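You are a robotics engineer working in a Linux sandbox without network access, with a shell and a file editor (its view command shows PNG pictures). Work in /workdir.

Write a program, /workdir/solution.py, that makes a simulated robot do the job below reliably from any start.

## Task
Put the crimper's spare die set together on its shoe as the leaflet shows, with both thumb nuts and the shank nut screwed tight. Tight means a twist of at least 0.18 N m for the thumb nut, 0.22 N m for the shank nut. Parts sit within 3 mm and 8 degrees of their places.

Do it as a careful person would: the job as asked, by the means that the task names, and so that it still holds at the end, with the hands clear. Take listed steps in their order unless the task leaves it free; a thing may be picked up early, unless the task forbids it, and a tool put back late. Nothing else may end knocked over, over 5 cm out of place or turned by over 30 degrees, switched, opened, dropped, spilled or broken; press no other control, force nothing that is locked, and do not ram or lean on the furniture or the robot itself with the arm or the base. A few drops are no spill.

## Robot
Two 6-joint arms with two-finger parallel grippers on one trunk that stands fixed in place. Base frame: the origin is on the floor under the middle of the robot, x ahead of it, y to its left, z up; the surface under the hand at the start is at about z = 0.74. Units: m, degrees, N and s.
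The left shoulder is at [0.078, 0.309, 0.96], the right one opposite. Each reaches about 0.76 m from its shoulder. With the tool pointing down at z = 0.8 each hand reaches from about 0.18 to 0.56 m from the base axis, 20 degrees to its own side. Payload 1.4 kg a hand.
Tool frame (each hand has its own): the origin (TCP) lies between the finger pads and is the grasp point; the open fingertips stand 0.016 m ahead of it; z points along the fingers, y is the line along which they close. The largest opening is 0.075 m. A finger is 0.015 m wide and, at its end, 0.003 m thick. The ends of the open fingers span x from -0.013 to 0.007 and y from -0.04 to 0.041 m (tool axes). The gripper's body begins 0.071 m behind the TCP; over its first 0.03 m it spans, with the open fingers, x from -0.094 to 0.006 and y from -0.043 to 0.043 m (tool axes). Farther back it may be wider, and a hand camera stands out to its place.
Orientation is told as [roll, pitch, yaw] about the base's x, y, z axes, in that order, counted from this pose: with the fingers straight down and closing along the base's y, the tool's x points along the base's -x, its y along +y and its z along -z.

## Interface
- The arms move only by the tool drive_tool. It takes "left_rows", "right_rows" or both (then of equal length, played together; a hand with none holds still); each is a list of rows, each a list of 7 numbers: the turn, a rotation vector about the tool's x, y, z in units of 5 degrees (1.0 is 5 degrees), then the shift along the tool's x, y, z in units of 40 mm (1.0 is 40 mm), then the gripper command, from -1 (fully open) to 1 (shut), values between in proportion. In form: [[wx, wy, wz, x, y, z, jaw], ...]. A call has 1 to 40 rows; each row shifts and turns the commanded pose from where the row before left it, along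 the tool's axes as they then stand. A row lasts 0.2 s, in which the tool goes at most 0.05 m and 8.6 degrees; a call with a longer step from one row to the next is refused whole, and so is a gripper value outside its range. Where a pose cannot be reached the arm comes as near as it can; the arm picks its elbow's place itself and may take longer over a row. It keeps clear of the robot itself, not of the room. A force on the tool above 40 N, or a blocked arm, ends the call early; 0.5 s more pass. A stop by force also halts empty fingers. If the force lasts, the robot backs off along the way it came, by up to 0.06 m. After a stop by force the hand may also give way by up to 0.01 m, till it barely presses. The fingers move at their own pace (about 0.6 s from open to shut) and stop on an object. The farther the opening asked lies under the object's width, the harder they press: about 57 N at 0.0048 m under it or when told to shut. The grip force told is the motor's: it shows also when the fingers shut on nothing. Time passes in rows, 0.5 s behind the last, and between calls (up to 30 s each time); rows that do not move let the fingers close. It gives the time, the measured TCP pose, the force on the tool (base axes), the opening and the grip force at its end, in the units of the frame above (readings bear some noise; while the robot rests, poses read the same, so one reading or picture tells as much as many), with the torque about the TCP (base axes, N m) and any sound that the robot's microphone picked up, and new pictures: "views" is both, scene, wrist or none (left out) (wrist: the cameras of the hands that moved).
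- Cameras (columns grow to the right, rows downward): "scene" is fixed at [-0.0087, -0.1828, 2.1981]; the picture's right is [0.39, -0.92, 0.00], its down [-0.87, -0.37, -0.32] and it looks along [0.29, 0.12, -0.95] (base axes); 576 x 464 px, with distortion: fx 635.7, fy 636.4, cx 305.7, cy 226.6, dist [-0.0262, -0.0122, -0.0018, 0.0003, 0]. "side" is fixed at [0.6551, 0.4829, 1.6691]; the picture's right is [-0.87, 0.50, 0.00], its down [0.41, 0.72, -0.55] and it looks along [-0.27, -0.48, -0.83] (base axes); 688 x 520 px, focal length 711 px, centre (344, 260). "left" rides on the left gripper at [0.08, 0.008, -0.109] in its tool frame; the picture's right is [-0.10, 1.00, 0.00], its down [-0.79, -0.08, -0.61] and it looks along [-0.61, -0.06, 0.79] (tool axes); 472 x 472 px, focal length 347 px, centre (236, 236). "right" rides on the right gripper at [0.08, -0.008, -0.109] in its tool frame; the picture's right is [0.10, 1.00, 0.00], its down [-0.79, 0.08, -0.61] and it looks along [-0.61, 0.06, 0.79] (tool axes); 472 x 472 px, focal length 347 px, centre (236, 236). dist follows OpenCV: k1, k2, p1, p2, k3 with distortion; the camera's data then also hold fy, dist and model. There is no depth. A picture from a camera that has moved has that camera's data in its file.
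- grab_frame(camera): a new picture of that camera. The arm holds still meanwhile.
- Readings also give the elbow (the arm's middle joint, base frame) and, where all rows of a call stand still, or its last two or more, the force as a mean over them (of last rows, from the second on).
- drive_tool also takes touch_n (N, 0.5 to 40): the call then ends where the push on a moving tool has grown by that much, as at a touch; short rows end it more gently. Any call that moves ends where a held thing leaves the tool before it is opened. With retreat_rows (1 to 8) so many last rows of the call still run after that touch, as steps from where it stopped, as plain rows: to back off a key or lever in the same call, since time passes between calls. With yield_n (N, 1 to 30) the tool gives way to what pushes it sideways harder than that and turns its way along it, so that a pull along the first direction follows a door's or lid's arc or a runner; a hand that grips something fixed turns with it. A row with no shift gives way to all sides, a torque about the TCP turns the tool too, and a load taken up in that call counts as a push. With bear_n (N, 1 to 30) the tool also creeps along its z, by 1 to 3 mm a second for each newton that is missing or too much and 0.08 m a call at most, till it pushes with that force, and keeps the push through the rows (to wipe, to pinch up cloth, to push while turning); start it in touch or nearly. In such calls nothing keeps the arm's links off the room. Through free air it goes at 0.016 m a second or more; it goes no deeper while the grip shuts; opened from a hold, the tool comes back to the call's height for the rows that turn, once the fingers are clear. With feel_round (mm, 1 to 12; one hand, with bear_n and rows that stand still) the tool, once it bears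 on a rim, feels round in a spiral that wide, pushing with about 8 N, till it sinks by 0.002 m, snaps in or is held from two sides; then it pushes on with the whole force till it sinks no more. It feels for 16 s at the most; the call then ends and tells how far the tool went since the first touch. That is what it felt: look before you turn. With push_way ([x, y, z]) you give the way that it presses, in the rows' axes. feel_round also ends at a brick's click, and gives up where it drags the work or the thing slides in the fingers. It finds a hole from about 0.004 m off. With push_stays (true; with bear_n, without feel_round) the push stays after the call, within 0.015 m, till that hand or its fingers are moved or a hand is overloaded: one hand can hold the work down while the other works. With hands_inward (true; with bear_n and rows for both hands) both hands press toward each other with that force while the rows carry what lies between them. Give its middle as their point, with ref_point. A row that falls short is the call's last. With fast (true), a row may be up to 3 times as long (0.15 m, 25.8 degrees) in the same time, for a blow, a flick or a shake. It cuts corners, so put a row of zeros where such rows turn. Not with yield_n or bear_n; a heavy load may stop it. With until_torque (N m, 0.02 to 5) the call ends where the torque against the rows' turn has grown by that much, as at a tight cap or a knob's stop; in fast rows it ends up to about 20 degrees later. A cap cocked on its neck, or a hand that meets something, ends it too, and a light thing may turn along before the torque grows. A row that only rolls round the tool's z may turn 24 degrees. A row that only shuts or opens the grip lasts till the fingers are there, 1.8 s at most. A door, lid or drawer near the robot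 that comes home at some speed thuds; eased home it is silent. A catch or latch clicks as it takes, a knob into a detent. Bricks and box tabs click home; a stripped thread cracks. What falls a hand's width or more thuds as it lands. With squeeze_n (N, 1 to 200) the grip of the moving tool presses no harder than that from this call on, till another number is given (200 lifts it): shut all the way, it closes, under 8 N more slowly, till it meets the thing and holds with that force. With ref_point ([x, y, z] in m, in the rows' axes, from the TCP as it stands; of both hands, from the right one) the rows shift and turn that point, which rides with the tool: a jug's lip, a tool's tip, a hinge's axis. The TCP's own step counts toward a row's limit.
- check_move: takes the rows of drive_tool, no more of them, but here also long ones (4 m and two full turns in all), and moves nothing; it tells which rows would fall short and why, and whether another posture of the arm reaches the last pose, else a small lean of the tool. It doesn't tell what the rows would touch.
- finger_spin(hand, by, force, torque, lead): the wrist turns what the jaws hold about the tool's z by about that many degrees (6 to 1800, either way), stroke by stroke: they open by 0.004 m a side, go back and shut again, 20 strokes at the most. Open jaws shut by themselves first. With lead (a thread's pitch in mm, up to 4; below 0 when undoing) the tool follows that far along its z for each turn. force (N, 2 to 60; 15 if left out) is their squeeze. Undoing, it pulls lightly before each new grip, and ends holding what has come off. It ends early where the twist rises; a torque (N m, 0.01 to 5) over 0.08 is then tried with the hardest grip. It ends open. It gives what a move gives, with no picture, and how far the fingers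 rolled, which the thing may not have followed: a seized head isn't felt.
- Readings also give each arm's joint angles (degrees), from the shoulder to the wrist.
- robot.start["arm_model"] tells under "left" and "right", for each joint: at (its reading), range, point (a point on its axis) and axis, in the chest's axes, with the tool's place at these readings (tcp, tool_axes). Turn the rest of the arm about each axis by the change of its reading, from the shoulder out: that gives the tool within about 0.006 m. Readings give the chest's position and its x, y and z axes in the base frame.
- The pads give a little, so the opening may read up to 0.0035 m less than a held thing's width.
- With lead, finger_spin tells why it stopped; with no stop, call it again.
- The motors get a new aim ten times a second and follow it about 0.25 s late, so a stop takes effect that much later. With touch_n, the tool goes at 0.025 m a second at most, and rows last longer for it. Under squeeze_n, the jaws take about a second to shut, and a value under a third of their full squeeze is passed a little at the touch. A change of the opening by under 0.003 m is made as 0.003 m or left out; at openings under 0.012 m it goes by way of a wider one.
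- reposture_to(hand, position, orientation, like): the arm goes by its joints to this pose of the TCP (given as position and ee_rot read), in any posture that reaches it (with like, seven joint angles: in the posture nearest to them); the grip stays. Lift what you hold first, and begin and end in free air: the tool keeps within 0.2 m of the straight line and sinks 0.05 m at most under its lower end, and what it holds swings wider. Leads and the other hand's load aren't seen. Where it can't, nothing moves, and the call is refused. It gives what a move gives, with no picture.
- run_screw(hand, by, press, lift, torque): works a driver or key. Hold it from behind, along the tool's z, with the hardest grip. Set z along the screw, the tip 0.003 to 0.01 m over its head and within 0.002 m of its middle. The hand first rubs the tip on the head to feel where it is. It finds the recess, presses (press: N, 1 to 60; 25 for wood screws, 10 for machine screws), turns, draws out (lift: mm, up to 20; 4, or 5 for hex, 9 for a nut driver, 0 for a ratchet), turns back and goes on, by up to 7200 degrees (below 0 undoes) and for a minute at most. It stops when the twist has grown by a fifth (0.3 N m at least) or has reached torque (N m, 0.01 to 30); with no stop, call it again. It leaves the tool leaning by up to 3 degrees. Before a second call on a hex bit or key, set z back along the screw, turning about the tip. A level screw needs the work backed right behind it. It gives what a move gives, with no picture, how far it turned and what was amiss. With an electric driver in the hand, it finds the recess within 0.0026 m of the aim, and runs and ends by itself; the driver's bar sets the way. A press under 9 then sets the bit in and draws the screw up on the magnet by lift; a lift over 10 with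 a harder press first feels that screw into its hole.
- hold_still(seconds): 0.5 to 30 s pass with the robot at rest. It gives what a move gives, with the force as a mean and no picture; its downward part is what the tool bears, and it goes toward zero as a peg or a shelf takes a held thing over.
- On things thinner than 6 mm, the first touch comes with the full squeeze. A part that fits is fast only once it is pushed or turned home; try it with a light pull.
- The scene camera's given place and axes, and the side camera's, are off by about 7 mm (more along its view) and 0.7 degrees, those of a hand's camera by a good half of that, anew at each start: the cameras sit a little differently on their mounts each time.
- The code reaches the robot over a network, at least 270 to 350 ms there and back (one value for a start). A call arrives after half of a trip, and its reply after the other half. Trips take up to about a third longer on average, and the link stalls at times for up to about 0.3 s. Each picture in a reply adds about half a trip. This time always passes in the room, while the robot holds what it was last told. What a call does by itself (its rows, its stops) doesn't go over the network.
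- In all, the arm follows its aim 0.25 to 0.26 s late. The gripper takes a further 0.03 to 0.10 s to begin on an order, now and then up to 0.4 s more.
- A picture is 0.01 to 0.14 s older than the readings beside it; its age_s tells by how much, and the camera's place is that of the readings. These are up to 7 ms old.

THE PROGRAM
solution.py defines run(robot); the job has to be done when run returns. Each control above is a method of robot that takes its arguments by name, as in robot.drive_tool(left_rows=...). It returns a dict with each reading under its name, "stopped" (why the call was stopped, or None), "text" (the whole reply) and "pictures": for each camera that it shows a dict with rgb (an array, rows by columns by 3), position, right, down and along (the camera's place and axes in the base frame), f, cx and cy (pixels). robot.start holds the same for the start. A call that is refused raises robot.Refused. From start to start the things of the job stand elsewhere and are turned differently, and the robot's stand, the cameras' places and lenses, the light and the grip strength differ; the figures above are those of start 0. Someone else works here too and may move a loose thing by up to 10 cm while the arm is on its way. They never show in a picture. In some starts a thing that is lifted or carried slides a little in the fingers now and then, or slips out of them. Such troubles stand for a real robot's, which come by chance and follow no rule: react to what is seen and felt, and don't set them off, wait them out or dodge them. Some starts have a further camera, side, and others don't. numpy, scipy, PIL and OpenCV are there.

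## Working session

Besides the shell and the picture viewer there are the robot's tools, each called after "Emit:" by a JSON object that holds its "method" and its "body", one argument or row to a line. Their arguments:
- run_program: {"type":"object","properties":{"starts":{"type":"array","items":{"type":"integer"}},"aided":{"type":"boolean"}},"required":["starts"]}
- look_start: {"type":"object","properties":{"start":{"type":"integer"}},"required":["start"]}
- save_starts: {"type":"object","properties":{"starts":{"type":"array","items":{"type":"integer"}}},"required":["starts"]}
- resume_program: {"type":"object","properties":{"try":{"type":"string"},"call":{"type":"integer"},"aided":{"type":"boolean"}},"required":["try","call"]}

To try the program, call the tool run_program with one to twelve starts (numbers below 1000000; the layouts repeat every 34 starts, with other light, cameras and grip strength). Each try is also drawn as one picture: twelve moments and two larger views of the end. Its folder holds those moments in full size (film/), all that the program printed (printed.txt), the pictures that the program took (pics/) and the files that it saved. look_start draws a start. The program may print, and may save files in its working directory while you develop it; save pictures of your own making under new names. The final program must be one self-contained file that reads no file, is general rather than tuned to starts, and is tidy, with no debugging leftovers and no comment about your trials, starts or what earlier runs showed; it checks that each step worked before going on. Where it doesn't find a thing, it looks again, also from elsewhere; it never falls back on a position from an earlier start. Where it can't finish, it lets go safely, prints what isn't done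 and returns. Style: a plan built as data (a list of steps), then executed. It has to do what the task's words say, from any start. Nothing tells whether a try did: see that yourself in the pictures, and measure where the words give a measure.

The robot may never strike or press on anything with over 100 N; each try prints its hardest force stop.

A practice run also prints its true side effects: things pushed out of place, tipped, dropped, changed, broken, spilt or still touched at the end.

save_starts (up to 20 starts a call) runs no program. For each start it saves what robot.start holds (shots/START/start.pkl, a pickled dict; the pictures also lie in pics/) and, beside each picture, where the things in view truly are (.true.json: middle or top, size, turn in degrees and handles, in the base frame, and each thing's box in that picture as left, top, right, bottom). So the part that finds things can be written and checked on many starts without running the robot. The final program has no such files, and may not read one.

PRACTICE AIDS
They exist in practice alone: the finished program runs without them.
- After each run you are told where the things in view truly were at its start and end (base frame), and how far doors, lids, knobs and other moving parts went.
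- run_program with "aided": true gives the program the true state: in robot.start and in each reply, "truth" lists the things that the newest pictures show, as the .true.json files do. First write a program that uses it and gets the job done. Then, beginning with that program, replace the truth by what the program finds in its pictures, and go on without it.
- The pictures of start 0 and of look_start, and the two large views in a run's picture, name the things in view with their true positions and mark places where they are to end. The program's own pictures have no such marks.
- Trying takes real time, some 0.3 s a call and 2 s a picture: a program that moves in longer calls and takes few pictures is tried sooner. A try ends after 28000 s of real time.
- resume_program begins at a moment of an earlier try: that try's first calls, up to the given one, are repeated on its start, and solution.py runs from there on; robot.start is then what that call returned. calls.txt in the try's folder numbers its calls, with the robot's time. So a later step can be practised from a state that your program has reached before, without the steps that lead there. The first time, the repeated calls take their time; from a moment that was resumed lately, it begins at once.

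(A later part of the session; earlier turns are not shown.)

```bash
cd /workdir && ls && wc -l parts/*.py dev/*.py
```

```text
build.py
dev
parts
pics
runs
shots
solution.py
src
start0
tmp
  130 parts/10_geometry.py
  192 parts/20_shapes.py
  101 parts/25_kinds.py
  167 parts/30_pictures.py
  132 parts/40_estimate.py
  151 parts/50_arm.py
   84 parts/55_terrain.py
   86 parts/60_world.py
  138 parts/70_planner.py
   65 parts/75_routes.py
  169 parts/80_worker.py
   79 parts/85_screwing.py
   49 dev/exp1.py
   22 dev/exp2.py
   35 dev/exp3.py
   21 dev/exp4.py
   89 dev/hooks.py
 1710 total
```

```bash
cd /workdir && cat parts/10_geometry.py parts/20_shapes.py parts/25_kinds.py
```

```text
"""Put the crimper's die set together on its shoe.

The hand cameras measure every part by fitting its edges.  One Kalman filter holds those
measurements together with the errors of the arms' readings.  A planner picks hands and grips
(setting a part down in between where it has to be turned over or passed on), and each step of
PLAN is checked in a picture before the next begins.
"""
import heapq
import itertools
from dataclasses import dataclass, field
from functools import cached_property

import cv2
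import numpy as np
from scipy.spatial import ConvexHull
from scipy.spatial.transform import Rotation

MM = 0.001
DEG = np.pi / 180
TABLE = 0.74
X, Y, Z = np.eye(3)


class Trouble(Exception):
    """Something did not go as meant; the step may be tried anew."""


# ------------------------------------------------------------------ geometry

def rotation(vector):
    return cv2.Rodrigues(np.asarray(vector, float))[0]


def pose(R=np.eye(3), p=(0, 0, 0)):
    T = np.eye(4)
    T[:3, :3], T[:3, 3] = R, p
    return T


def turned(axis, degrees):
    return pose(rotation(axis * degrees * DEG))


def shifted(x=0.0, y=0.0, z=0.0):
    return pose(p=(x, y, z))


def invert(T):
    return pose(T[:3, :3].T, -T[:3, :3].T @ T[:3, 3])


def apply(T, points):
    return points @ T[:3, :3].T + T[:3, 3]


def nudge(T, step):
    """T shifted by step[:3] and turned about its own origin by step[3:]."""
    return pose(rotation(step[3:]) @ T[:3, :3], T[:3, 3] + step[:3])


def gap(A, B):
    """The step that nudges B onto A."""
    return np.r_[A[:3, 3] - B[:3, 3], Rotation.from_matrix(A[:3, :3] @ B[:3, :3].T).as_rotvec()]


def skew(v):
    return np.array([[0, -v[2], v[1]], [v[2], 0, -v[0]], [-v[1], v[0], 0]])


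def length(v):
    return float(np.linalg.norm(v))


def spread(mm, degrees):
    """Covariance of a pose from its standard deviations."""
    return np.diag(np.r_[np.broadcast_to(mm, 3) * MM, np.broadcast_to(degrees, 3) * DEG] ** 2)


def twice(R):
    """R acting on both halves of a step."""
    return np.kron(np.eye(2), R)


# ------------------------------------------------------------------ kinematics

FINGERS_DOWN = np.diag([-1.0, 1.0, -1.0])
ARM_BASE = {"left": np.array([0.06, 0.3, 0.96]), "right": np.array([0.06, -0.3, 0.96])}
SHOULDER, UPPER_ARM, FOREARM, WRIST_LINK, ELBOW_KINK = 0.02, 0.264, 0.25224, 0.074, 13.761 * DEG
WRIST_TO_TOOL = np.array([0.0442, 0.0, 0.1663])
JOINT_LOW = np.array([-100, -40, 15, -88, -88, -118]) * DEG
JOINT_HIGH = np.array([100, 118, 152, 88, 88, 118]) * DEG


def tool_axes(heading, tilt):
    """The tool facing along heading, with its fingers swung forward by tilt (degrees)."""
    return rotation(Z * heading * DEG) @ rotation(-Y * tilt * DEG) @ FINGERS_DOWN


def chain(side, q):
    """The tool's pose, and a point on and the direction of each joint's axis."""
    swing = rotation(Z * q[0])
    slopes = np.cumsum([q[1], q[2] - ELBOW_KINK, q[3] + ELBOW_KINK])
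    links = np.c_[np.sin(slopes), np.zeros(3), np.cos(slopes)] * [[UPPER_ARM], [FOREARM], [WRIST_LINK]]
    points = ARM_BASE[side] + np.cumsum([np.zeros(3), X * SHOULDER, *links, np.zeros(3)], axis=0) @ swing.T
    wrist = swing @ rotation(Y * (slopes[2] - np.pi))
    R = wrist @ rotation(X * q[4]) @ FINGERS_DOWN @ rotation(Z * q[5])
    axes = np.array([Z, swing[:, 1], swing[:, 1], swing[:, 1], wrist[:, 0], R[:, 2]])
    return pose(R, points[5] + R @ WRIST_TO_TOOL), points, axes


def forward(side, q):
    return chain(side, q)[0]


def inverse(side, T):
    """Joint angles that put the tool at T, or None if it is too far."""
    wrist = T[:3, 3] - T[:3, :3] @ WRIST_TO_TOOL - ARM_BASE[side]
    swing = np.arctan2(wrist[1], wrist[0])
    R = rotation(-Z * swing) @ T[:3, :3]
    lean = np.arcsin(np.clip(R[1, 2], -1, 1))
    slope = np.pi + np.arctan2(-R[0, 2], -R[2, 2])
    out = np.hypot(wrist[0], wrist[1]) - SHOULDER - WRIST_LINK * np.sin(slope)
    up = wrist[2] - WRIST_LINK * np.cos(slope)
    cosine = (out ** 2 + up ** 2 - UPPER_ARM ** 2 - FOREARM ** 2) / (2 * UPPER_ARM * FOREARM)
    if abs(cosine) > 1:
        return None
    bend = np.arccos(cosine)
    shoulder = np.arctan2(out, up) - np.arctan2(FOREARM * np.sin(bend), UPPER_ARM + FOREARM * cosine)
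    elbow = bend + ELBOW_KINK
    return np.array([swing, shoulder, elbow, slope - shoulder - elbow, lean, np.arctan2(R[1, 0], R[1, 1])])


# ------------------------------------------------------------------ shapes

class Solid:
    """A convex body."""

    def __init__(self, corners):
        self.corners = np.array(corners, float) * MM
        hull = ConvexHull(self.corners)
        self.planes, self.triangles = np.unique(hull.equations.round(7), axis=0), self.corners[hull.simplices]

    def skin(self, spacing):
        """Points all over the surface, about spacing mm apart."""
        points = []
        for triangle in self.triangles:
            steps = int(np.linalg.norm(triangle - np.roll(triangle, 1, axis=0), axis=1).max() / MM / spacing * 2) + 1
            shares = [(i, j, steps - i - j) for i in range(steps + 1) for j in range(steps + 1 - i)]
            points.append(np.array(shares) @ triangle / steps)
        points = np.vstack(points)
        return np.vstack([self.corners, points[np.unique(np.round(points / MM / spacing), axis=0, return_index=True)[1]]])

    def contains(self, points):
        return (points @ self.planes[:, :3].T + self.planes[:, 3] < 0).all(axis=1)

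    def crossed(self, eye, points, grown):
        """Which sight lines from eye to points pass through the body."""
        room = grown - self.planes[:, :3] @ eye - self.planes[:, 3]
        rate = (points - eye) @ self.planes[:, :3].T + 1e-12
        reach = room / rate
        enters = np.where(rate < 0, reach, 0).max(axis=1)
        leaves = np.where(rate > 0, reach, 1).min(axis=1)
        return enters < np.minimum(leaves, 1)


class Shape:
    """Edges to look for in pictures, and solids that hide things and are in the way.  Built in mm."""

    def __init__(self, spacing):
        self.spacing = spacing
        self.edges, self.flanks, self.solids = [], [], []
        self.samples = np.zeros((0, 10))

    def _edge(self, points, tangents, facing=0.0):
        """An edge that is sunk into the solid shows only from the side that its slope is facing."""
        number = np.full(len(points), len(self.edges))
        self.edges.append(points)
        self.samples = np.vstack([self.samples, np.c_[points * MM, tangents + 0 * points, number, facing + 0 * points]])
        return self

    def line(self, *corners, facing=0.0):
        for a, b in zip(np.array(corners[:-1], float), np.array(corners[1:], float)):
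            count = max(2, round(length(b - a) / self.spacing))
            self._edge(a + np.outer((np.arange(count) + 0.5) / count, b - a), (b - a) / length(b - a), facing)
        return self

    def loop(self, corners):
        return self.line(*corners, corners[0])

    def ring(self, radius, z, x=0, y=0, sunk=0):
        angles = np.linspace(0, 2 * np.pi, max(14, int(2 * np.pi * radius / min(self.spacing, 2))), endpoint=False)
        outward = np.c_[np.cos(angles), np.sin(angles), 0 * angles]
        return self._edge(radius * outward + (x, y, z - sunk), np.cross(Z, outward), sunk * Z - abs(sunk) * outward)

    def hole(self, radius, chamfer, z, x=0, y=0):
        """Both rims of a hole's mouth; the chamfer is negative in a face that looks down."""
        return self.ring(radius + abs(chamfer), z, x, y).ring(radius, z, x, y, chamfer)

    def solid(self, corners):
        self.solids.append(Solid(corners))
        return self

    def block(self, xs, ys, zs):
        return self.solid(list(itertools.product(xs, ys, zs)))

    def box(self, xs, ys, zs):
        corners = [(xs[0], ys[0]), (xs[1], ys[0]), (xs[1], ys[1]), (xs[0], ys[1])]
        for z in zs:
            self.loop([(x, y, z) for x, y in corners])
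        for x, y in corners:
            self.line((x, y, zs[0]), (x, y, zs[1]))
        return self.block(xs, ys, zs)

    def rod(self, radius, zs, x=0, y=0):
        angles = np.linspace(0, 2 * np.pi, 24, endpoint=False)
        return self.solid([(x + radius * np.cos(a), y + radius * np.sin(a), z) for a in angles for z in zs])

    def drum(self, radius, zs, rims=(), x=0, y=0):
        for z in rims:
            self.ring(radius, z, x, y)
        heights = np.arange(zs[0] + 0.5, zs[1], min(self.spacing, 2))
        self.flanks.append((np.array([x, y]) * MM, radius * MM, heights * MM))
        return self.rod(radius, zs, x, y)

    @property
    def corners(self):
        return np.vstack([solid.corners for solid in self.solids])

    def skin(self, spacing):
        return np.vstack([solid.skin(spacing) for solid in self.solids])

    def hides(self, eye, points, grown):
        hidden = np.zeros(len(points), bool)
        for solid in self.solids:
            hidden |= solid.crossed(eye, points, grown)
        return hidden

    def outline(self, eye):
        """Rows of point, tangent and edge number, for the edges that show from eye."""
        rows = [self.samples]
        for centre, radius, heights in self.flanks:
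            towards = eye[:2] - centre
            half = np.arccos(min(1.0, radius / length(towards)))
            for sign in (-1, 1):
                angle = np.arctan2(towards[1], towards[0]) + sign * half
                x, y = centre + radius * np.array([np.cos(angle), np.sin(angle)])
                rows.append([(x, y, z, 0, 0, 1, len(self.edges) + len(rows), 0, 0, 0) for z in heights])
        rows = np.vstack(rows)
        faced = ((eye - rows[:, :3]) * rows[:, 7:]).sum(axis=1) >= 0
        return rows[faced & ~self.hides(eye, rows[:, :3] + rows[:, 7:] * MM, -0.12 * MM)]


def shoe_shape():
    shape = Shape(3).box((-100, 100), (-46, 46), (0, SHOE_TOP)).hole(4.3, 1, SHOE_TOP, 0, PIN_LINE)
    corners = np.array([(-1, -1, 0), (1, -1, 0), (1, 1, 0), (-1, 1, 0), (-1, -1, 0)])
    shape.line(*(corners * (21.4, 19.4, 0) + (0, DIE_LINE, SHOE_TOP)))
    for ends in np.stack([corners[:-1], corners[1:]], axis=1):
        shape.line(*(ends * (20.4, 18.4, 0) + (0, DIE_LINE, SHOE_TOP - 1)), facing=Z - ends.mean(axis=0))
    for sign in (-1, 1):
        shape.hole(8.15, 1, SHOE_TOP, sign * PILLAR_OFFSET, DIE_LINE).ring(2, STUD_TOP, sign * STUD_OFFSET, DIE_LINE)
        shape.drum(3, (SHOE_TOP, STUD_TOP - 1), (), sign * STUD_OFFSET, DIE_LINE)
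        shape.block((sign * 100, sign * 122), (-11, 11), (0, 11))
    return shape


def block_shape():
    half = [(20, 0), (20, 5.6), (12, 5.6), (12, 23), (3.7, 23), (3.7, 18)]
    profile = half + [(-x, z) for x, z in half[::-1]]
    shape = Shape(1.8).block((-20, 20), (-18, 18), (0, 5.6)).block((-12, 12), (-18, 18), (0, 18))
    for sign in (-1, 1):
        shape.loop([(x, sign * 18, z) for x, z in profile]).block((sign * 3.7, sign * 12), (-18, 18), (0, 23))
    for x, z in profile:
        shape.line((x, -18, z), (x, 18, z))
    return shape


def plate_shape():
    shape = Shape(3).box((-96, 96), (-20, 20), (0, 12)).drum(10.2, (12, 20), (20,)).ring(6, 20)
    return shape.ring(8.8, 12, -PILLAR_OFFSET).ring(8.8, 12, PILLAR_OFFSET)


def rest_shape():
    shape = Shape(3).box((-70, 70), (-12, 12), (0, 6))
    return shape.box((-52, -36), (-28, 28), (0, 14)).box((36, 52), (-28, 28), (0, 14))


def leaflet_shape():
    face = [(-210, 0, 2), (210, 0, 2), (210, 130, 265), (-210, 130, 265)]
    return Shape(6).loop(face).solid(face + [(x, y, 0) for x in (-210, 210) for y in (0, 193)])


def fingers_shape(width):
    """The fingers in the tool's frame at this opening, as the hand's camera sees them."""
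    shape = Shape(2.5).block((-20, 9), (-90, 90), (-100, -55))
    for sign in (-1, 1):
        face = width / MM / 2 + 0.7
        inner = [(x, sign * face, z) for x, z in ((-9.5, 12.3), (-16.8, 6), (-28.5, -12), (-41, -32))]
        outer = [(7, sign * (face + y), z) for y, z in ((1.8, 13.3), (5.8, -10), (14.3, -32))]
        root = [(7, sign * face, -58), (7, sign * (face + 32), -58), (-70, sign * face, -58)]
        shape.line(*inner).line((7, sign * face, 13.3), *outer)
        shape.solid(inner[:3] + outer[:2] + [(7, sign * face, 13.3), (7, sign * face, -12)])
        shape.solid(inner[2:] + outer[1:] + [(7, sign * face, -10)] + root)
    return shape


SHOE_TOP, STUD_TOP, DIE_LINE, PIN_LINE, STUD_OFFSET, PILLAR_OFFSET = 24, 43, 6, -31, 31, 76
SHAPES = {
    "shoe": shoe_shape(),
    "leaflet": leaflet_shape(),
    "holder": Shape(4).box((-75, 75), (-65, 65), (0, 28)),
    "board": Shape(4).box((-105, 105), (-75, 75), (0, 8)),
    "rest": rest_shape(),
    "die block": block_shape(),
    "clamp": Shape(1.5).box((-18, 18), (-14, 14), (0, 10)).hole(3.3, 0.8, 10).hole(3.3, -0.8, 0),
    "thumb nut": Shape(1.5).drum(12.3, (4.5, 14), (4.5, 14)).ring(3.26, 14).rod(7, (0, 4.5)),
    "stop pin": Shape(1).drum(7, (13, 26), (13,)).ring(6.2, 27).drum(3.9, (0, 13), (0.5,)),
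    "pillar": Shape(2).drum(8, (2.5, 90.5), (90.5,)).ring(6, 93).rod(6, (0, 93)),
    "spring": Shape(1.5).drum(13, (2.5, 43), (2.5, 43)).ring(9.2, 43),
    "punch plate": plate_shape(),
    "punch": Shape(1.2).drum(8, (37, 46.2), (37,)).ring(7.2, 47).drum(5, (12, 37)).drum(3, (0, 12), (0.5,)),
    "shank nut": Shape(1.5).drum(17, (0.5, 22.8), (0.5, 22.8)).drum(7.9, (22.8, 42.8), (42.8,)).ring(12.8, 0.5),
}


# ------------------------------------------------------------------ kinds of things

@dataclass
class Pinch:
    """A place to take a part, in its frame (mm): the fingers meet at centre, along axis."""
    centre: tuple
    axis: np.ndarray
    width: float
    depths: tuple = (8, 4)
    cost: float = 0.0
    round: bool = True


@dataclass(eq=False)
class Grip:
    """The tool's pose in a part's frame."""
    T: np.ndarray
    pinch: Pinch
    cost: float


@dataclass(eq=False)
class Kind:
    name: str
    shape: Shape
    colours: tuple
    pinches: tuple = ()
    round: bool = False
    reversible: bool = False
    weight: float = 0.0
    topples: tuple = ()

    @property
    def height(self):
        return self.shape.corners[:, 2].max()

    @cached_property
    def rests(self):
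        """The poses in which the part lies on a level surface, its middle over the origin; upright first."""
        poses = []
        for axis, angle in ((Y, 0), *self.topples):
            T = turned(axis, angle) @ shifted(z=-self.height / 2)
            poses.append(shifted(z=-apply(T, self.shape.corners)[:, 2].min()) @ T)
        return poses

    @cached_property
    def grips(self):
        grips = []
        for pinch, angle, aside in itertools.product(self.pinches, range(0, 360, 10), (0, 4)):
            along = rotation(pinch.axis * angle * DEG) @ -Z
            R = np.c_[np.cross(pinch.axis, along), pinch.axis, along]
            for rank, depth in enumerate(pinch.depths):
                T = pose(R, (pinch.centre - R @ (aside, 0, FINGERTIP - depth)) * MM)
                hand = apply(T, hand_at((pinch.width + 1.5) * MM))
                if not any(solid.contains(hand).any() for solid in self.shape.solids):
                    grips.append(Grip(T, pinch, pinch.cost + 0.5 * rank + 0.08 * aside))
        return grips

    def equivalents(self, T):
        """The poses in which the part looks just as it does at T."""
        if not self.round:
            poses = [T, T @ turned(Z, 180)]
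        elif abs(T[2, 2]) > 0.95:
            poses = [T @ turned(Z, angle) for angle in range(0, 360, 15)]
        else:
            level = np.arctan2(T[2, 1], T[2, 0]) / DEG
            poses = [T @ turned(Z, level), T @ turned(Z, level + 180)]
        over = shifted(z=self.height) @ turned(Y, 180)
        return poses + [U @ over for U in poses if self.reversible]


SHOE = Kind("shoe", SHAPES["shoe"], ("grey",))
LEAFLET = Kind("leaflet", SHAPES["leaflet"], ("grey",))
HOLDER = Kind("holder", SHAPES["holder"], ("wood",))
BOARD = Kind("board", SHAPES["board"], ("wood",))
REST = Kind("rest", SHAPES["rest"], ("wood",))
BLOCK = Kind("die block", SHAPES["die block"], ("grey",),
             (Pinch((0, 0, 16), X, 24, (6, 3), 0, False), Pinch((0, 0, 12), Y, 36, (6, 3), 0.3, False)),
             weight=1.8, topples=((X, 90), (Y, 180), (Y, 114)))
CLAMP = Kind("clamp", SHAPES["clamp"], ("grey",),
             (Pinch((0, 0, 7), Y, 28, (3.5, 2), 0, False), Pinch((0, 0, 7), X, 36, (3.5, 2), 0, False)),
             reversible=True, weight=0.75, topples=((X, 90), (Y, 90)))
THUMB_NUT = Kind("thumb nut", SHAPES["thumb nut"], ("yellow",), (Pinch((0, 0, 10), Y, 24.6, (4, 2)),),
                 round=True, weight=0.4, topples=((Y, 180), (Y, 90)))
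PIN = Kind("stop pin", SHAPES["stop pin"], ("red",), (Pinch((0, 0, 21), Y, 14, (5, 3)),),
           round=True, weight=0.1, topples=((Y, 90), (Y, 77), (Y, 180)))
PILLAR = Kind("pillar", SHAPES["pillar"], ("grey",), (Pinch((0, 0, 78), Y, 16, (10, 4)),),
              round=True, reversible=True, weight=1.4, topples=((Y, 90),))
SPRING = Kind("spring", SHAPES["spring"], ("yellow",), (Pinch((0, 0, 33), Y, 26, (10, 6)),),
              round=True, reversible=True, weight=0.4, topples=((Y, 90),))
PLATE = Kind("punch plate", SHAPES["punch plate"], ("blue",),
             (Pinch((0, 0, 8), Y, 40, (4.5, 3), 0, False),
              *(Pinch((0, 0, 17), rotation(Z * angle * DEG) @ X, 20.4, (3,), 1.0) for angle in (-60, -30, 0, 30, 60))),
             weight=3.0)
PUNCH = Kind("punch", SHAPES["punch"], ("grey",), (Pinch((0, 0, 42), Y, 16, (4, 2)),),
             round=True, weight=0.3, topples=((Y, 82), (Y, 180)))
SHANK_NUT = Kind("shank nut", SHAPES["shank nut"], ("grey",),
                 (Pinch((0, 0, 14), Y, 34, (8, 4)), Pinch((0, 0, 36), Y, 15.8, (7, 4), 0.3)),
                 round=True, weight=0.9, topples=((Y, 91), (Y, 114), (Y, 180)))
```

```bash
cd /workdir && cat parts/30_pictures.py parts/40_estimate.py parts/50_arm.py
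```

```text
# ------------------------------------------------------------------ pictures

@dataclass
class Match:
    """A shape fitted to a picture: its pose before the camera and what the edges tell about it."""
    T: np.ndarray
    information: np.ndarray = field(default_factory=lambda: np.zeros((6, 6)))
    pull: np.ndarray = field(default_factory=lambda: np.zeros(6))
    support: float = 0.0
    count: int = 0


class Picture:
    """One picture.  All poses here are in its camera's frame."""

    EDGE_NOISE, EDGE_BIAS = 0.7, 0.3

    def __init__(self, shot):
        self.rgb = shot["rgb"]
        self.image = cv2.GaussianBlur(self.rgb.astype(np.float32), (0, 0), 0.6)
        self.focal = np.array([shot["f"], shot.get("fy", shot["f"])])
        self.centre = np.array([shot["cx"], shot["cy"]]) - 0.5
        self.distortion = np.array(shot.get("dist", np.zeros(5)), float)
        self.free = np.ones(self.rgb.shape[:2], bool)
        self._edge_maps = None

    def _distorted(self, flat):
        k1, k2, p1, p2, k3 = self.distortion
        x, y = flat[..., 0], flat[..., 1]
        r = np.minimum(x * x + y * y, 1)
        gain = 1 + r * (k1 + r * (k2 + r * k3))
        return np.stack([x * gain + 2 * p1 * x * y + p2 * (r + 2 * x * x),
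                         y * gain + 2 * p2 * x * y + p1 * (r + 2 * y * y)], axis=-1)

    def project(self, points):
        flat = points[..., :2] / np.maximum(points[..., 2:], 0.005)
        return (self._distorted(flat) if self.distortion.any() else flat) * self.focal + self.centre

    def ray(self, pixel):
        flat = (np.asarray(pixel) - self.centre) / self.focal
        return np.r_[2 * flat - self._distorted(flat), 1]

    def shows(self, pixels, border=3):
        rows, columns = self.free.shape
        u, v = np.round(pixels).astype(int).T
        inside = (u >= border) & (u < columns - border) & (v >= border) & (v < rows - border)
        return inside & self.free[np.clip(v, 0, rows - 1), np.clip(u, 0, columns - 1)]

    def silhouette(self, shape, T, grown=0):
        mask = np.zeros(self.free.shape, np.uint8)
        for solid in shape.solids:
            corners = apply(T, solid.corners)
            if corners[:, 2].max() > 0.02:
                pixels = np.clip(self.project(corners), -4000, 4000)
                cv2.fillConvexPoly(mask, cv2.convexHull(np.round(pixels * 4).astype(np.int32)), 1, shift=2)
        if grown:
            disc = cv2.getStructuringElement(cv2.MORPH_ELLIPSE, (2 * abs(grown) + 1,) * 2)
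            mask = cv2.dilate(mask, disc) if grown > 0 else cv2.erode(mask, disc)
        return mask > 0

    def _traced(self, outline, T):
        """Places, pixels and pixel normals of an outline's points, and which of them can be used."""
        points = apply(T, outline[:, :3])
        pixels = self.project(points)
        along = self.project(points + outline[:, 3:6] @ T[:3, :3].T * 1e-4) - pixels
        size = np.linalg.norm(along, axis=1) + 1e-12
        usable = self.shows(pixels) & (points[:, 2] > 0.02) & (size * points[:, 2] > 0.25e-4 * self.focal[0])
        return points, pixels, np.c_[-along[:, 1], along[:, 0]] / size[:, None], usable

    def visible(self, shape, T, others=()):
        outline = shape.outline(invert(T)[:3, 3])
        outline = outline[self._traced(outline, T)[3]]
        for other, U in others:
            back = invert(U)
            outline = outline[~other.hides(back[:3, 3], apply(back @ T, outline[:, :3]), -0.3 * MM)]
        return outline

    def _nearest_edges(self, pixels, normals, blur):
        """Distance along each normal to the likeliest edge, and how far it can be trusted."""
        offsets = np.arange(-int(2 * blur + 2), int(2 * blur + 2) + 0.1, 0.5)
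        lines = pixels[:, None] + offsets[:, None] * normals[:, None]
        along = 1.2 * np.c_[normals[:, 1], -normals[:, 0]][:, None]
        profile = sum(cv2.remap(self.image, (lines + k * along).astype(np.float32), None, cv2.INTER_CUBIC,
                                borderMode=cv2.BORDER_REPLICATE) for k in (-1, 0, 1)) / 3
        slope = np.linalg.norm(profile[:, 2:] - profile[:, :-2], axis=2)
        before, here, after = slope[:, :-2], slope[:, 1:-1], slope[:, 2:]
        worth = ((here >= before) & (here > after)) * here / (here + 12) * np.exp(-0.5 * (offsets[2:-2] / blur) ** 2)
        best = np.arange(len(pixels)), worth.argmax(axis=1)
        a, b, c = before[best], here[best], after[best]
        fraction = np.clip(0.25 * (a - c) / np.minimum(a - 2 * b + c, -1e-6), -0.25, 0.25)
        return offsets[2:-2][best[1]] + fraction, (worth[best] > 0) * b * b / (b * b + 36)

    def fit(self, shape, expected, covariance, others=(), start=None, blurs=(3, 2, 2, 1.2, 1, 1)):
        """Pull the shape onto the picture's edges, held back by what was expected."""
        T = expected if start is None else start
        stiffness = np.linalg.inv(covariance + spread(0.01, 0.01))
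        for turn, blur in enumerate(blurs):
            if turn % 3 == 0:
                outline = self.visible(shape, T, others)
                if len(outline) < 10:
                    return Match(T)
                members = outline[:, 6, None] == np.unique(outline[:, 6])
            points, pixels, normals, usable = self._traced(outline, T)
            offsets, trust = self._nearest_edges(pixels, normals, blur)
            scaled = normals * self.focal
            push = np.c_[scaled, -(scaled * points[:, :2]).sum(axis=1) / points[:, 2]] / points[:, 2:]
            J = np.c_[push, np.cross(points - T[:3, 3], push), offsets]
            back, step = stiffness @ gap(expected, T), np.zeros(6)
            for _ in range(3):
                misses = offsets - J[:, :6] @ step
                weights = trust * usable / (1 + (misses / (0.6 * blur)) ** 2) ** 2 / self.EDGE_NOISE ** 2
                weighted = J * weights[:, None]
                shared = members.T @ weighted
                normal = J.T @ weighted - shared.T @ (shared / (weights @ members + self.EDGE_BIAS ** -2)[:, None])
                step = np.linalg.solve(normal[:6, :6] + stiffness, normal[:6, 6] + back)
            T = nudge(T, step)
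        support = np.mean(trust * np.exp(-0.5 * ((offsets - J[:, :6] @ step) / 0.7) ** 2))
        return Match(T, normal[:6, :6], normal[:6, 6] - normal[:6, :6] @ step, support, len(outline))

    def edge_maps(self):
        """For eight directions, how clearly each pixel lies on an edge across that direction."""
        if self._edge_maps is None:
            gx, gy = (cv2.Sobel(self.image, -1, *order) / 8 for order in ((1, 0), (0, 1)))
            xx, xy, yy = (gx * gx).sum(axis=2), (gx * gy).sum(axis=2), (gy * gy).sum(axis=2)
            power = xx + yy + 1e-6
            strength = np.sqrt(power) / (np.sqrt(power) + 6) * self.free
            self._edge_maps = []
            for angle in np.arange(8) * np.pi / 8:
                c, s = np.cos(angle), np.sin(angle)
                share = (c * c * xx + 2 * c * s * xy + s * s * yy) / power
                self._edge_maps.append(cv2.GaussianBlur((strength * (share ** 4 - 0.25)).astype("f4"), (0, 0), 1.3))
        return self._edge_maps

    def slide(self, shape, T, reach, others=()):
        """Slide the shape over the picture by up to reach pixels; gives the best agreement and its pose."""
        outline = self.visible(shape, T, others)
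        if len(outline) < 10:
            return 0.0, T
        points, pixels, normals, _ = self._traced(outline[::1 + len(outline) // 200], T)
        directions = np.round(np.arctan2(normals[:, 1], normals[:, 0]) * 8 / np.pi).astype(int) % 8
        maps, size = self.edge_maps(), 2 * reach + 1
        total = np.zeros((size, size), np.float32)
        for (u, v), direction in zip(np.round(pixels).astype(int) - reach, directions):
            patch = maps[direction][max(v, 0):v + size, max(u, 0):u + size]
            total[max(-v, 0):, max(-u, 0):][:patch.shape[0], :patch.shape[1]] += patch
        moved = np.array(np.unravel_index(total.argmax(), total.shape))[::-1] - reach
        old = points.mean(axis=0)
        new = old + np.r_[moved / self.focal * old[2], 0]
        return total.max() / len(pixels), pose(rotation(np.cross(old, new) / length(old) / length(new))) @ T

    def locate(self, shape, expected, covariance, others=()):
        """Fit the shape, trying it in many poses first where it is only roughly known."""
        distance = max(expected[2, 3], 0.08)
        reach = 3 * np.sqrt(np.linalg.eigvalsh(covariance[:2, :2])[-1]) * self.focal[0] / distance
        size = np.abs(shape.samples[:, :3]).max() * self.focal[0] / distance
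        warp = size * (np.sqrt(np.trace(covariance[3:, 3:])) + np.sqrt(covariance[2, 2]) / distance)
        starts = [expected]
        if reach > 4 or warp > 3:
            steps = np.random.default_rng(0).multivariate_normal(np.zeros(6), covariance, int(min(40, 2 * warp)))
            steps[:, :2] = steps[:, 2:3] * expected[:2, 3] / distance
            tried = [self.slide(shape, nudge(expected, step), int(min(reach + 2, 100)), others)
                     for step in [np.zeros(6), *steps]]
            starts += [T for _, T in sorted(tried, key=lambda entry: -entry[0])[:3]]
        matches = [self.fit(shape, expected, covariance, others, start) for start in starts]
        return max(matches, key=lambda match: match.support * match.count ** 0.5)


# ------------------------------------------------------------------ the filter

STATES = 180


class Frame:
    """A pose relative to a parent, whose error is six of the filter's states."""

    size = 6

    def __init__(self):
        self.parent, self.T, self.states = None, np.eye(4), None

    def placed(self):
        """The pose in the base frame, and the twist that each state gives it."""
        above, J = self.parent.placed() if self.parent else (np.eye(4), np.zeros((6, STATES)))
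        T, R = above @ self.T, above[:3, :3]
        J[:, self.states] = np.block([[R, skew(T[:3, 3]) @ R], [np.zeros((3, 3)), R]])
        return T, J

    @property
    def pose(self):
        return self.parent.pose @ self.T if self.parent else self.T

    def correct(self, step):
        self.T = nudge(self.T, step)


class Joints:
    """An arm's tool frame.  Each joint's reading is off by an offset, a slope, backlash and a drift."""

    size = 24
    MIDDLE = np.array([0, 30, 90, 50, 0, 0]) * DEG
    OFFSET = np.array([1.5, 1.8, 2.2, 2.8, 2.8, 2.8]) * DEG
    SLOPE = np.array([0.025, 0.02, 0.02, 0.025, 0.025, 0.006])
    BACKLASH = np.array([0.17, 0.02, 0.0, 0.02, 0.08, 0.1]) * DEG
    DRIFT = np.array([0.12, 0.18, 0.2, 0.3, 0.3, 0.3]) * DEG
    DRIFT_TRAVEL = 60 * DEG
    PRIOR = np.diag(np.r_[OFFSET, SLOPE, np.full(6, 0.08 * DEG), DRIFT] ** 2)

    def __init__(self, side, reading):
        self.side, self.reading, self.heading, self.states = side, reading, np.zeros(6), None
        self.terms = np.array([np.zeros(6), np.zeros(6), self.BACKLASH, np.zeros(6)])

    def _weights(self, q, heading):
        drift = np.exp(-length(q - self.reading) / self.DRIFT_TRAVEL)
        return np.array([np.ones(6), q - self.MIDDLE, -heading, np.full(6, drift)])

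    def true(self, reading, heading):
        """The true angles at this reading, with the joints last moved the ways of heading."""
        return reading + (self._weights(reading, heading) * self.terms).sum(axis=0)

    def reading_for(self, q, heading=np.zeros(6)):
        rough = q - self.terms[0] - self.terms[1] * (q - self.MIDDLE)
        return rough + q - self.true(rough, heading)

    @property
    def q(self):
        return self.true(self.reading, self.heading)

    @property
    def pose(self):
        return forward(self.side, self.q)

    def placed(self):
        T, points, axes = chain(self.side, self.q)
        J = np.zeros((6, STATES))
        J[:, self.states] = (np.tile(np.c_[np.cross(points, axes), axes].T, 4)
                             * self._weights(self.reading, self.heading).ravel())
        return T, J

    def correct(self, step):
        self.terms += step.reshape(4, 6)


class Filter:
    """A Kalman filter over the errors of all frames."""

    def __init__(self):
        self.frames, self.P = [], np.zeros((STATES, STATES))

    def add(self, frame, covariance=0.0):
        first = sum(other.size for other in self.frames)
        frame.states = slice(first, first + frame.size)
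        self.P[frame.states, frame.states] = covariance
        self.frames.append(frame)
        return frame

    def attach(self, frame, parent, T, covariance):
        """Start afresh on a frame, at T in its parent's frame."""
        frame.parent, frame.T = parent, T
        self.P[frame.states] = self.P[:, frame.states] = 0
        self.P[frame.states, frame.states] = covariance

    def loosen(self, frame, covariance):
        self.P[frame.states, frame.states] += covariance

    def moved(self, joints, reading):
        """Take a new reading of an arm; the farther it went, the less is known of its drift."""
        kept = np.exp(-length(reading - joints.reading) / joints.DRIFT_TRAVEL)
        drift = slice(joints.states.stop - 6, joints.states.stop)
        joints.reading = reading
        joints.terms[3] *= kept
        self.P[drift] *= kept
        self.P[:, drift] *= kept
        self.P[drift, drift] += np.diag((1 - kept ** 2) * joints.DRIFT ** 2 + (0.04 * DEG) ** 2)

    @staticmethod
    def _relative(frame, viewer):
        (T, J), (V, K) = frame.placed(), viewer.placed()
        H = J - K
        H[:3] -= skew(T[:3, 3]) @ H[3:]
        return invert(V) @ T, twice(V[:3, :3].T) @ H

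    def expect(self, frame, viewer):
        """Where frame should be as seen from viewer, and the covariance of that."""
        T, H = self._relative(frame, viewer)
        return T, H @ self.P @ H.T

    def update(self, frame, camera, match):
        total = np.zeros(STATES)
        for _ in range(3):
            T, H = self._relative(frame, camera)
            gain = self.P @ H.T @ np.linalg.inv(np.eye(6) + match.information @ H @ self.P @ H.T)
            step = gain @ (match.pull + match.information @ (gap(match.T, T) + H @ total)) - total
            total += step
            for each in self.frames:
                each.correct(step[each.states])
        self.P -= gain @ match.information @ H @ self.P
        self.P = (self.P + self.P.T) / 2


# ------------------------------------------------------------------ arms

def axes_pose(shot):
    u, _, vt = np.linalg.svd(np.c_[shot["right"], shot["down"], shot["along"]])
    return pose(u @ vt, shot["position"])


def read_pose(reply, side):
    R = Rotation.from_euler("xyz", reply[side + "_ee_rot"], degrees=True).as_matrix() @ FINGERS_DOWN
    return pose(R, reply[side + "_position"])


class Arm:
    """Drives one arm along paths of true joint angles.

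    Its joints are springs with friction, so the commanded pose leads the wanted one by what friction,
    the load and any push take up, and by a trim for what the arm was last found to be off.
    """

    OPEN = 0.075
    FRICTION = np.array([0.23, 0.7, 0.42, 0.35, 0.36, 0.36]) * DEG
    STIFFNESS = np.array([80, 80, 80, 10, 10, 10.0])
    NIMBLE = np.array([0, 0, 0, 1, 1, 0])

    def __init__(self, robot, side, filter):
        self.robot, self.side, self.filter = robot, side, filter
        self.reply, self.held, self.grip = robot.start, None, None
        self.opening, self.width = self.OPEN, robot.start[side + "_width"]
        self.joints = filter.add(Joints(side, inverse(side, read_pose(self.reply, side))), Joints.PRIOR)
        self.camera = filter.add(Frame())
        mount = invert(read_pose(self.reply, side)) @ axes_pose(robot.start["pictures"][side])
        filter.attach(self.camera, self.joints, mount, spread(3, 0.3))
        self._start_afresh()

    def _start_afresh(self):
        self.command, self.sure = read_pose(self.reply, self.side), False
        self.goal, self.lead, self.trim = self.joints.reading, np.zeros(6), np.zeros(6)

    def make_sure(self):
        """Set the commanded pose outright, so that it is known again."""
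        if not self.sure:
            angles = Rotation.from_matrix(self.command[:3, :3] @ FINGERS_DOWN).as_euler("xyz", degrees=True)
            self.note(self.robot.reposture_to(hand=self.side, position=self.command[:3, 3].tolist(),
                                              orientation=angles.tolist()))
            self.sure = True

    @property
    def pose(self):
        return self.joints.pose

    @property
    def wanted(self):
        return self.joints.true(self.goal, self.joints.heading)

    def solve(self, T, margin=1.0):
        """True joint angles for the tool at T, or None if that is not within reach by margin degrees."""
        q = inverse(self.side, T)
        if q is not None:
            reading = self.joints.reading_for(q)
            if (np.minimum(reading - JOINT_LOW, JOINT_HIGH - reading) > margin * DEG).all():
                return q
        return None

    def reach(self, T):
        q = self.solve(T)
        if q is None:
            raise Trouble(f"the {self.side} arm does not reach")
        return q

    def _rows_to(self, reading, push, twist):
        """Rows that hold the arm at reading, pressing down by push (N) and turning left by twist (N m)."""
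        T, points, axes = chain(self.side, reading)
        weight = self.held.kind.weight if self.held else 0.0
        torques = np.cross(axes, T[:3, 3] - points)[:, 2] * (weight - push) + axes[:, 2] * twist
        q = reading + self.FRICTION * self.lead + self.trim + torques / self.STIFFNESS
        step = gap(forward(self.side, np.clip(q, JOINT_LOW, JOINT_HIGH)), self.command)
        count = int(max(length(step[:3]) / 0.048, length(step[3:]) / (8.3 * DEG))) + 1
        rows = []
        for _ in range(count):
            back = self.command[:3, :3].T
            rows.append([*(back @ step[3:] / count / (5 * DEG)), *(back @ step[:3] / count / 0.04),
                         1 - 2 * self.opening / self.OPEN])
            self.command = nudge(self.command, step / count)
        self.goal = reading
        return [[float(value) for value in row] for row in rows]

    def rows(self, path, pace=1.0, push=0.0, twist=0.0):
        """Rows through the joint angles of path; at pace 1 the tool goes about 0.2 m a second."""
        rows = []
        for end in path:
            start = self.wanted
            step = gap(forward(self.side, end), forward(self.side, start))
            size = max(length(step[:3]) / 0.04, length(step[3:]) / (7 * DEG), max(abs(end - start)) / (8 * DEG))
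            moving = abs(end - start) > 0.06 * DEG
            self.lead[moving] = self.joints.heading[moving] = np.sign(end - start)[moving]
            for q in np.linspace(start, end, int(size / pace) + 2)[1:]:
                rows += self._rows_to(self.joints.reading_for(q, self.joints.heading), push, twist)
        return rows

    def pause(self, count=1):
        return [[0.0] * 6 + [float(1 - 2 * self.opening / self.OPEN)]] * count

    def fingers(self, opening):
        self.opening = min(opening, self.OPEN)
        return self.pause()

    def relax(self):
        """Rows that stop any push and leave the arm where it is."""
        self.lead, self.trim = np.zeros(6), np.zeros(6)
        return self._rows_to(self.joints.reading, self.held.kind.weight if self.held else 0.0, 0.0)

    def attempt(self, rows, **options):
        """Play rows; gives the reason if they were cut short."""
        for first in range(0, len(rows), 40):
            self.note(self.robot.drive_tool(**{self.side + "_rows": rows[first:first + 40]}, views="none", **options))
            if self.reply["stopped"] or any("out of reach" in key for key in self.reply):
                self._start_afresh()
                return self.reply["stopped"] or "out of reach"
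        return None

    def drive(self, rows, **options):
        reason = self.attempt(rows, **options)
        if reason:
            raise Trouble(f"the {self.side} arm stopped: {reason}")

    def note(self, reply):
        self.reply, self.width = reply, reply[self.side + "_width"]
        reading = inverse(self.side, read_pose(reply, self.side))
        self.filter.moved(self.joints, self.joints.reading if reading is None else reading)

    def move(self, path, pace=1.0, learn=0.0):
        """Go through free air, and add the share learn of what the arm is then off to the trim."""
        self.drive(self.rows(path, pace) + self.pause())
        self.trim = np.clip(self.trim + learn * (self.goal - self.joints.reading), -2.5 * DEG, 2.5 * DEG)

    def inch(self, shift):
        """Shift the tool a little on the level, by the joints that stick least."""
        T, points, axes = chain(self.side, self.joints.q)
        levers = np.cross(axes, T[:3, 3] - points)[:, :2].T
        step = self.NIMBLE * (np.linalg.pinv(levers * self.NIMBLE) @ shift)
        turning = (step * self.lead <= 0) & (abs(step) > 0.05 * DEG)
        self.trim = np.where(turning, self.joints.reading + step - self.goal, self.trim + 0.8 * step)
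        self.lead[turning] = self.joints.heading[turning] = np.sign(step)[turning]
        self.drive(self._rows_to(self.goal, 0.0, 0.0) + self.pause())

    def picture(self):
        picture = Picture(self.robot.grab_frame(camera=self.side)["pictures"][self.side])
        picture.free = ~picture.silhouette(fingers_shape(self.width), invert(self.camera.T), 2)
        return picture
```

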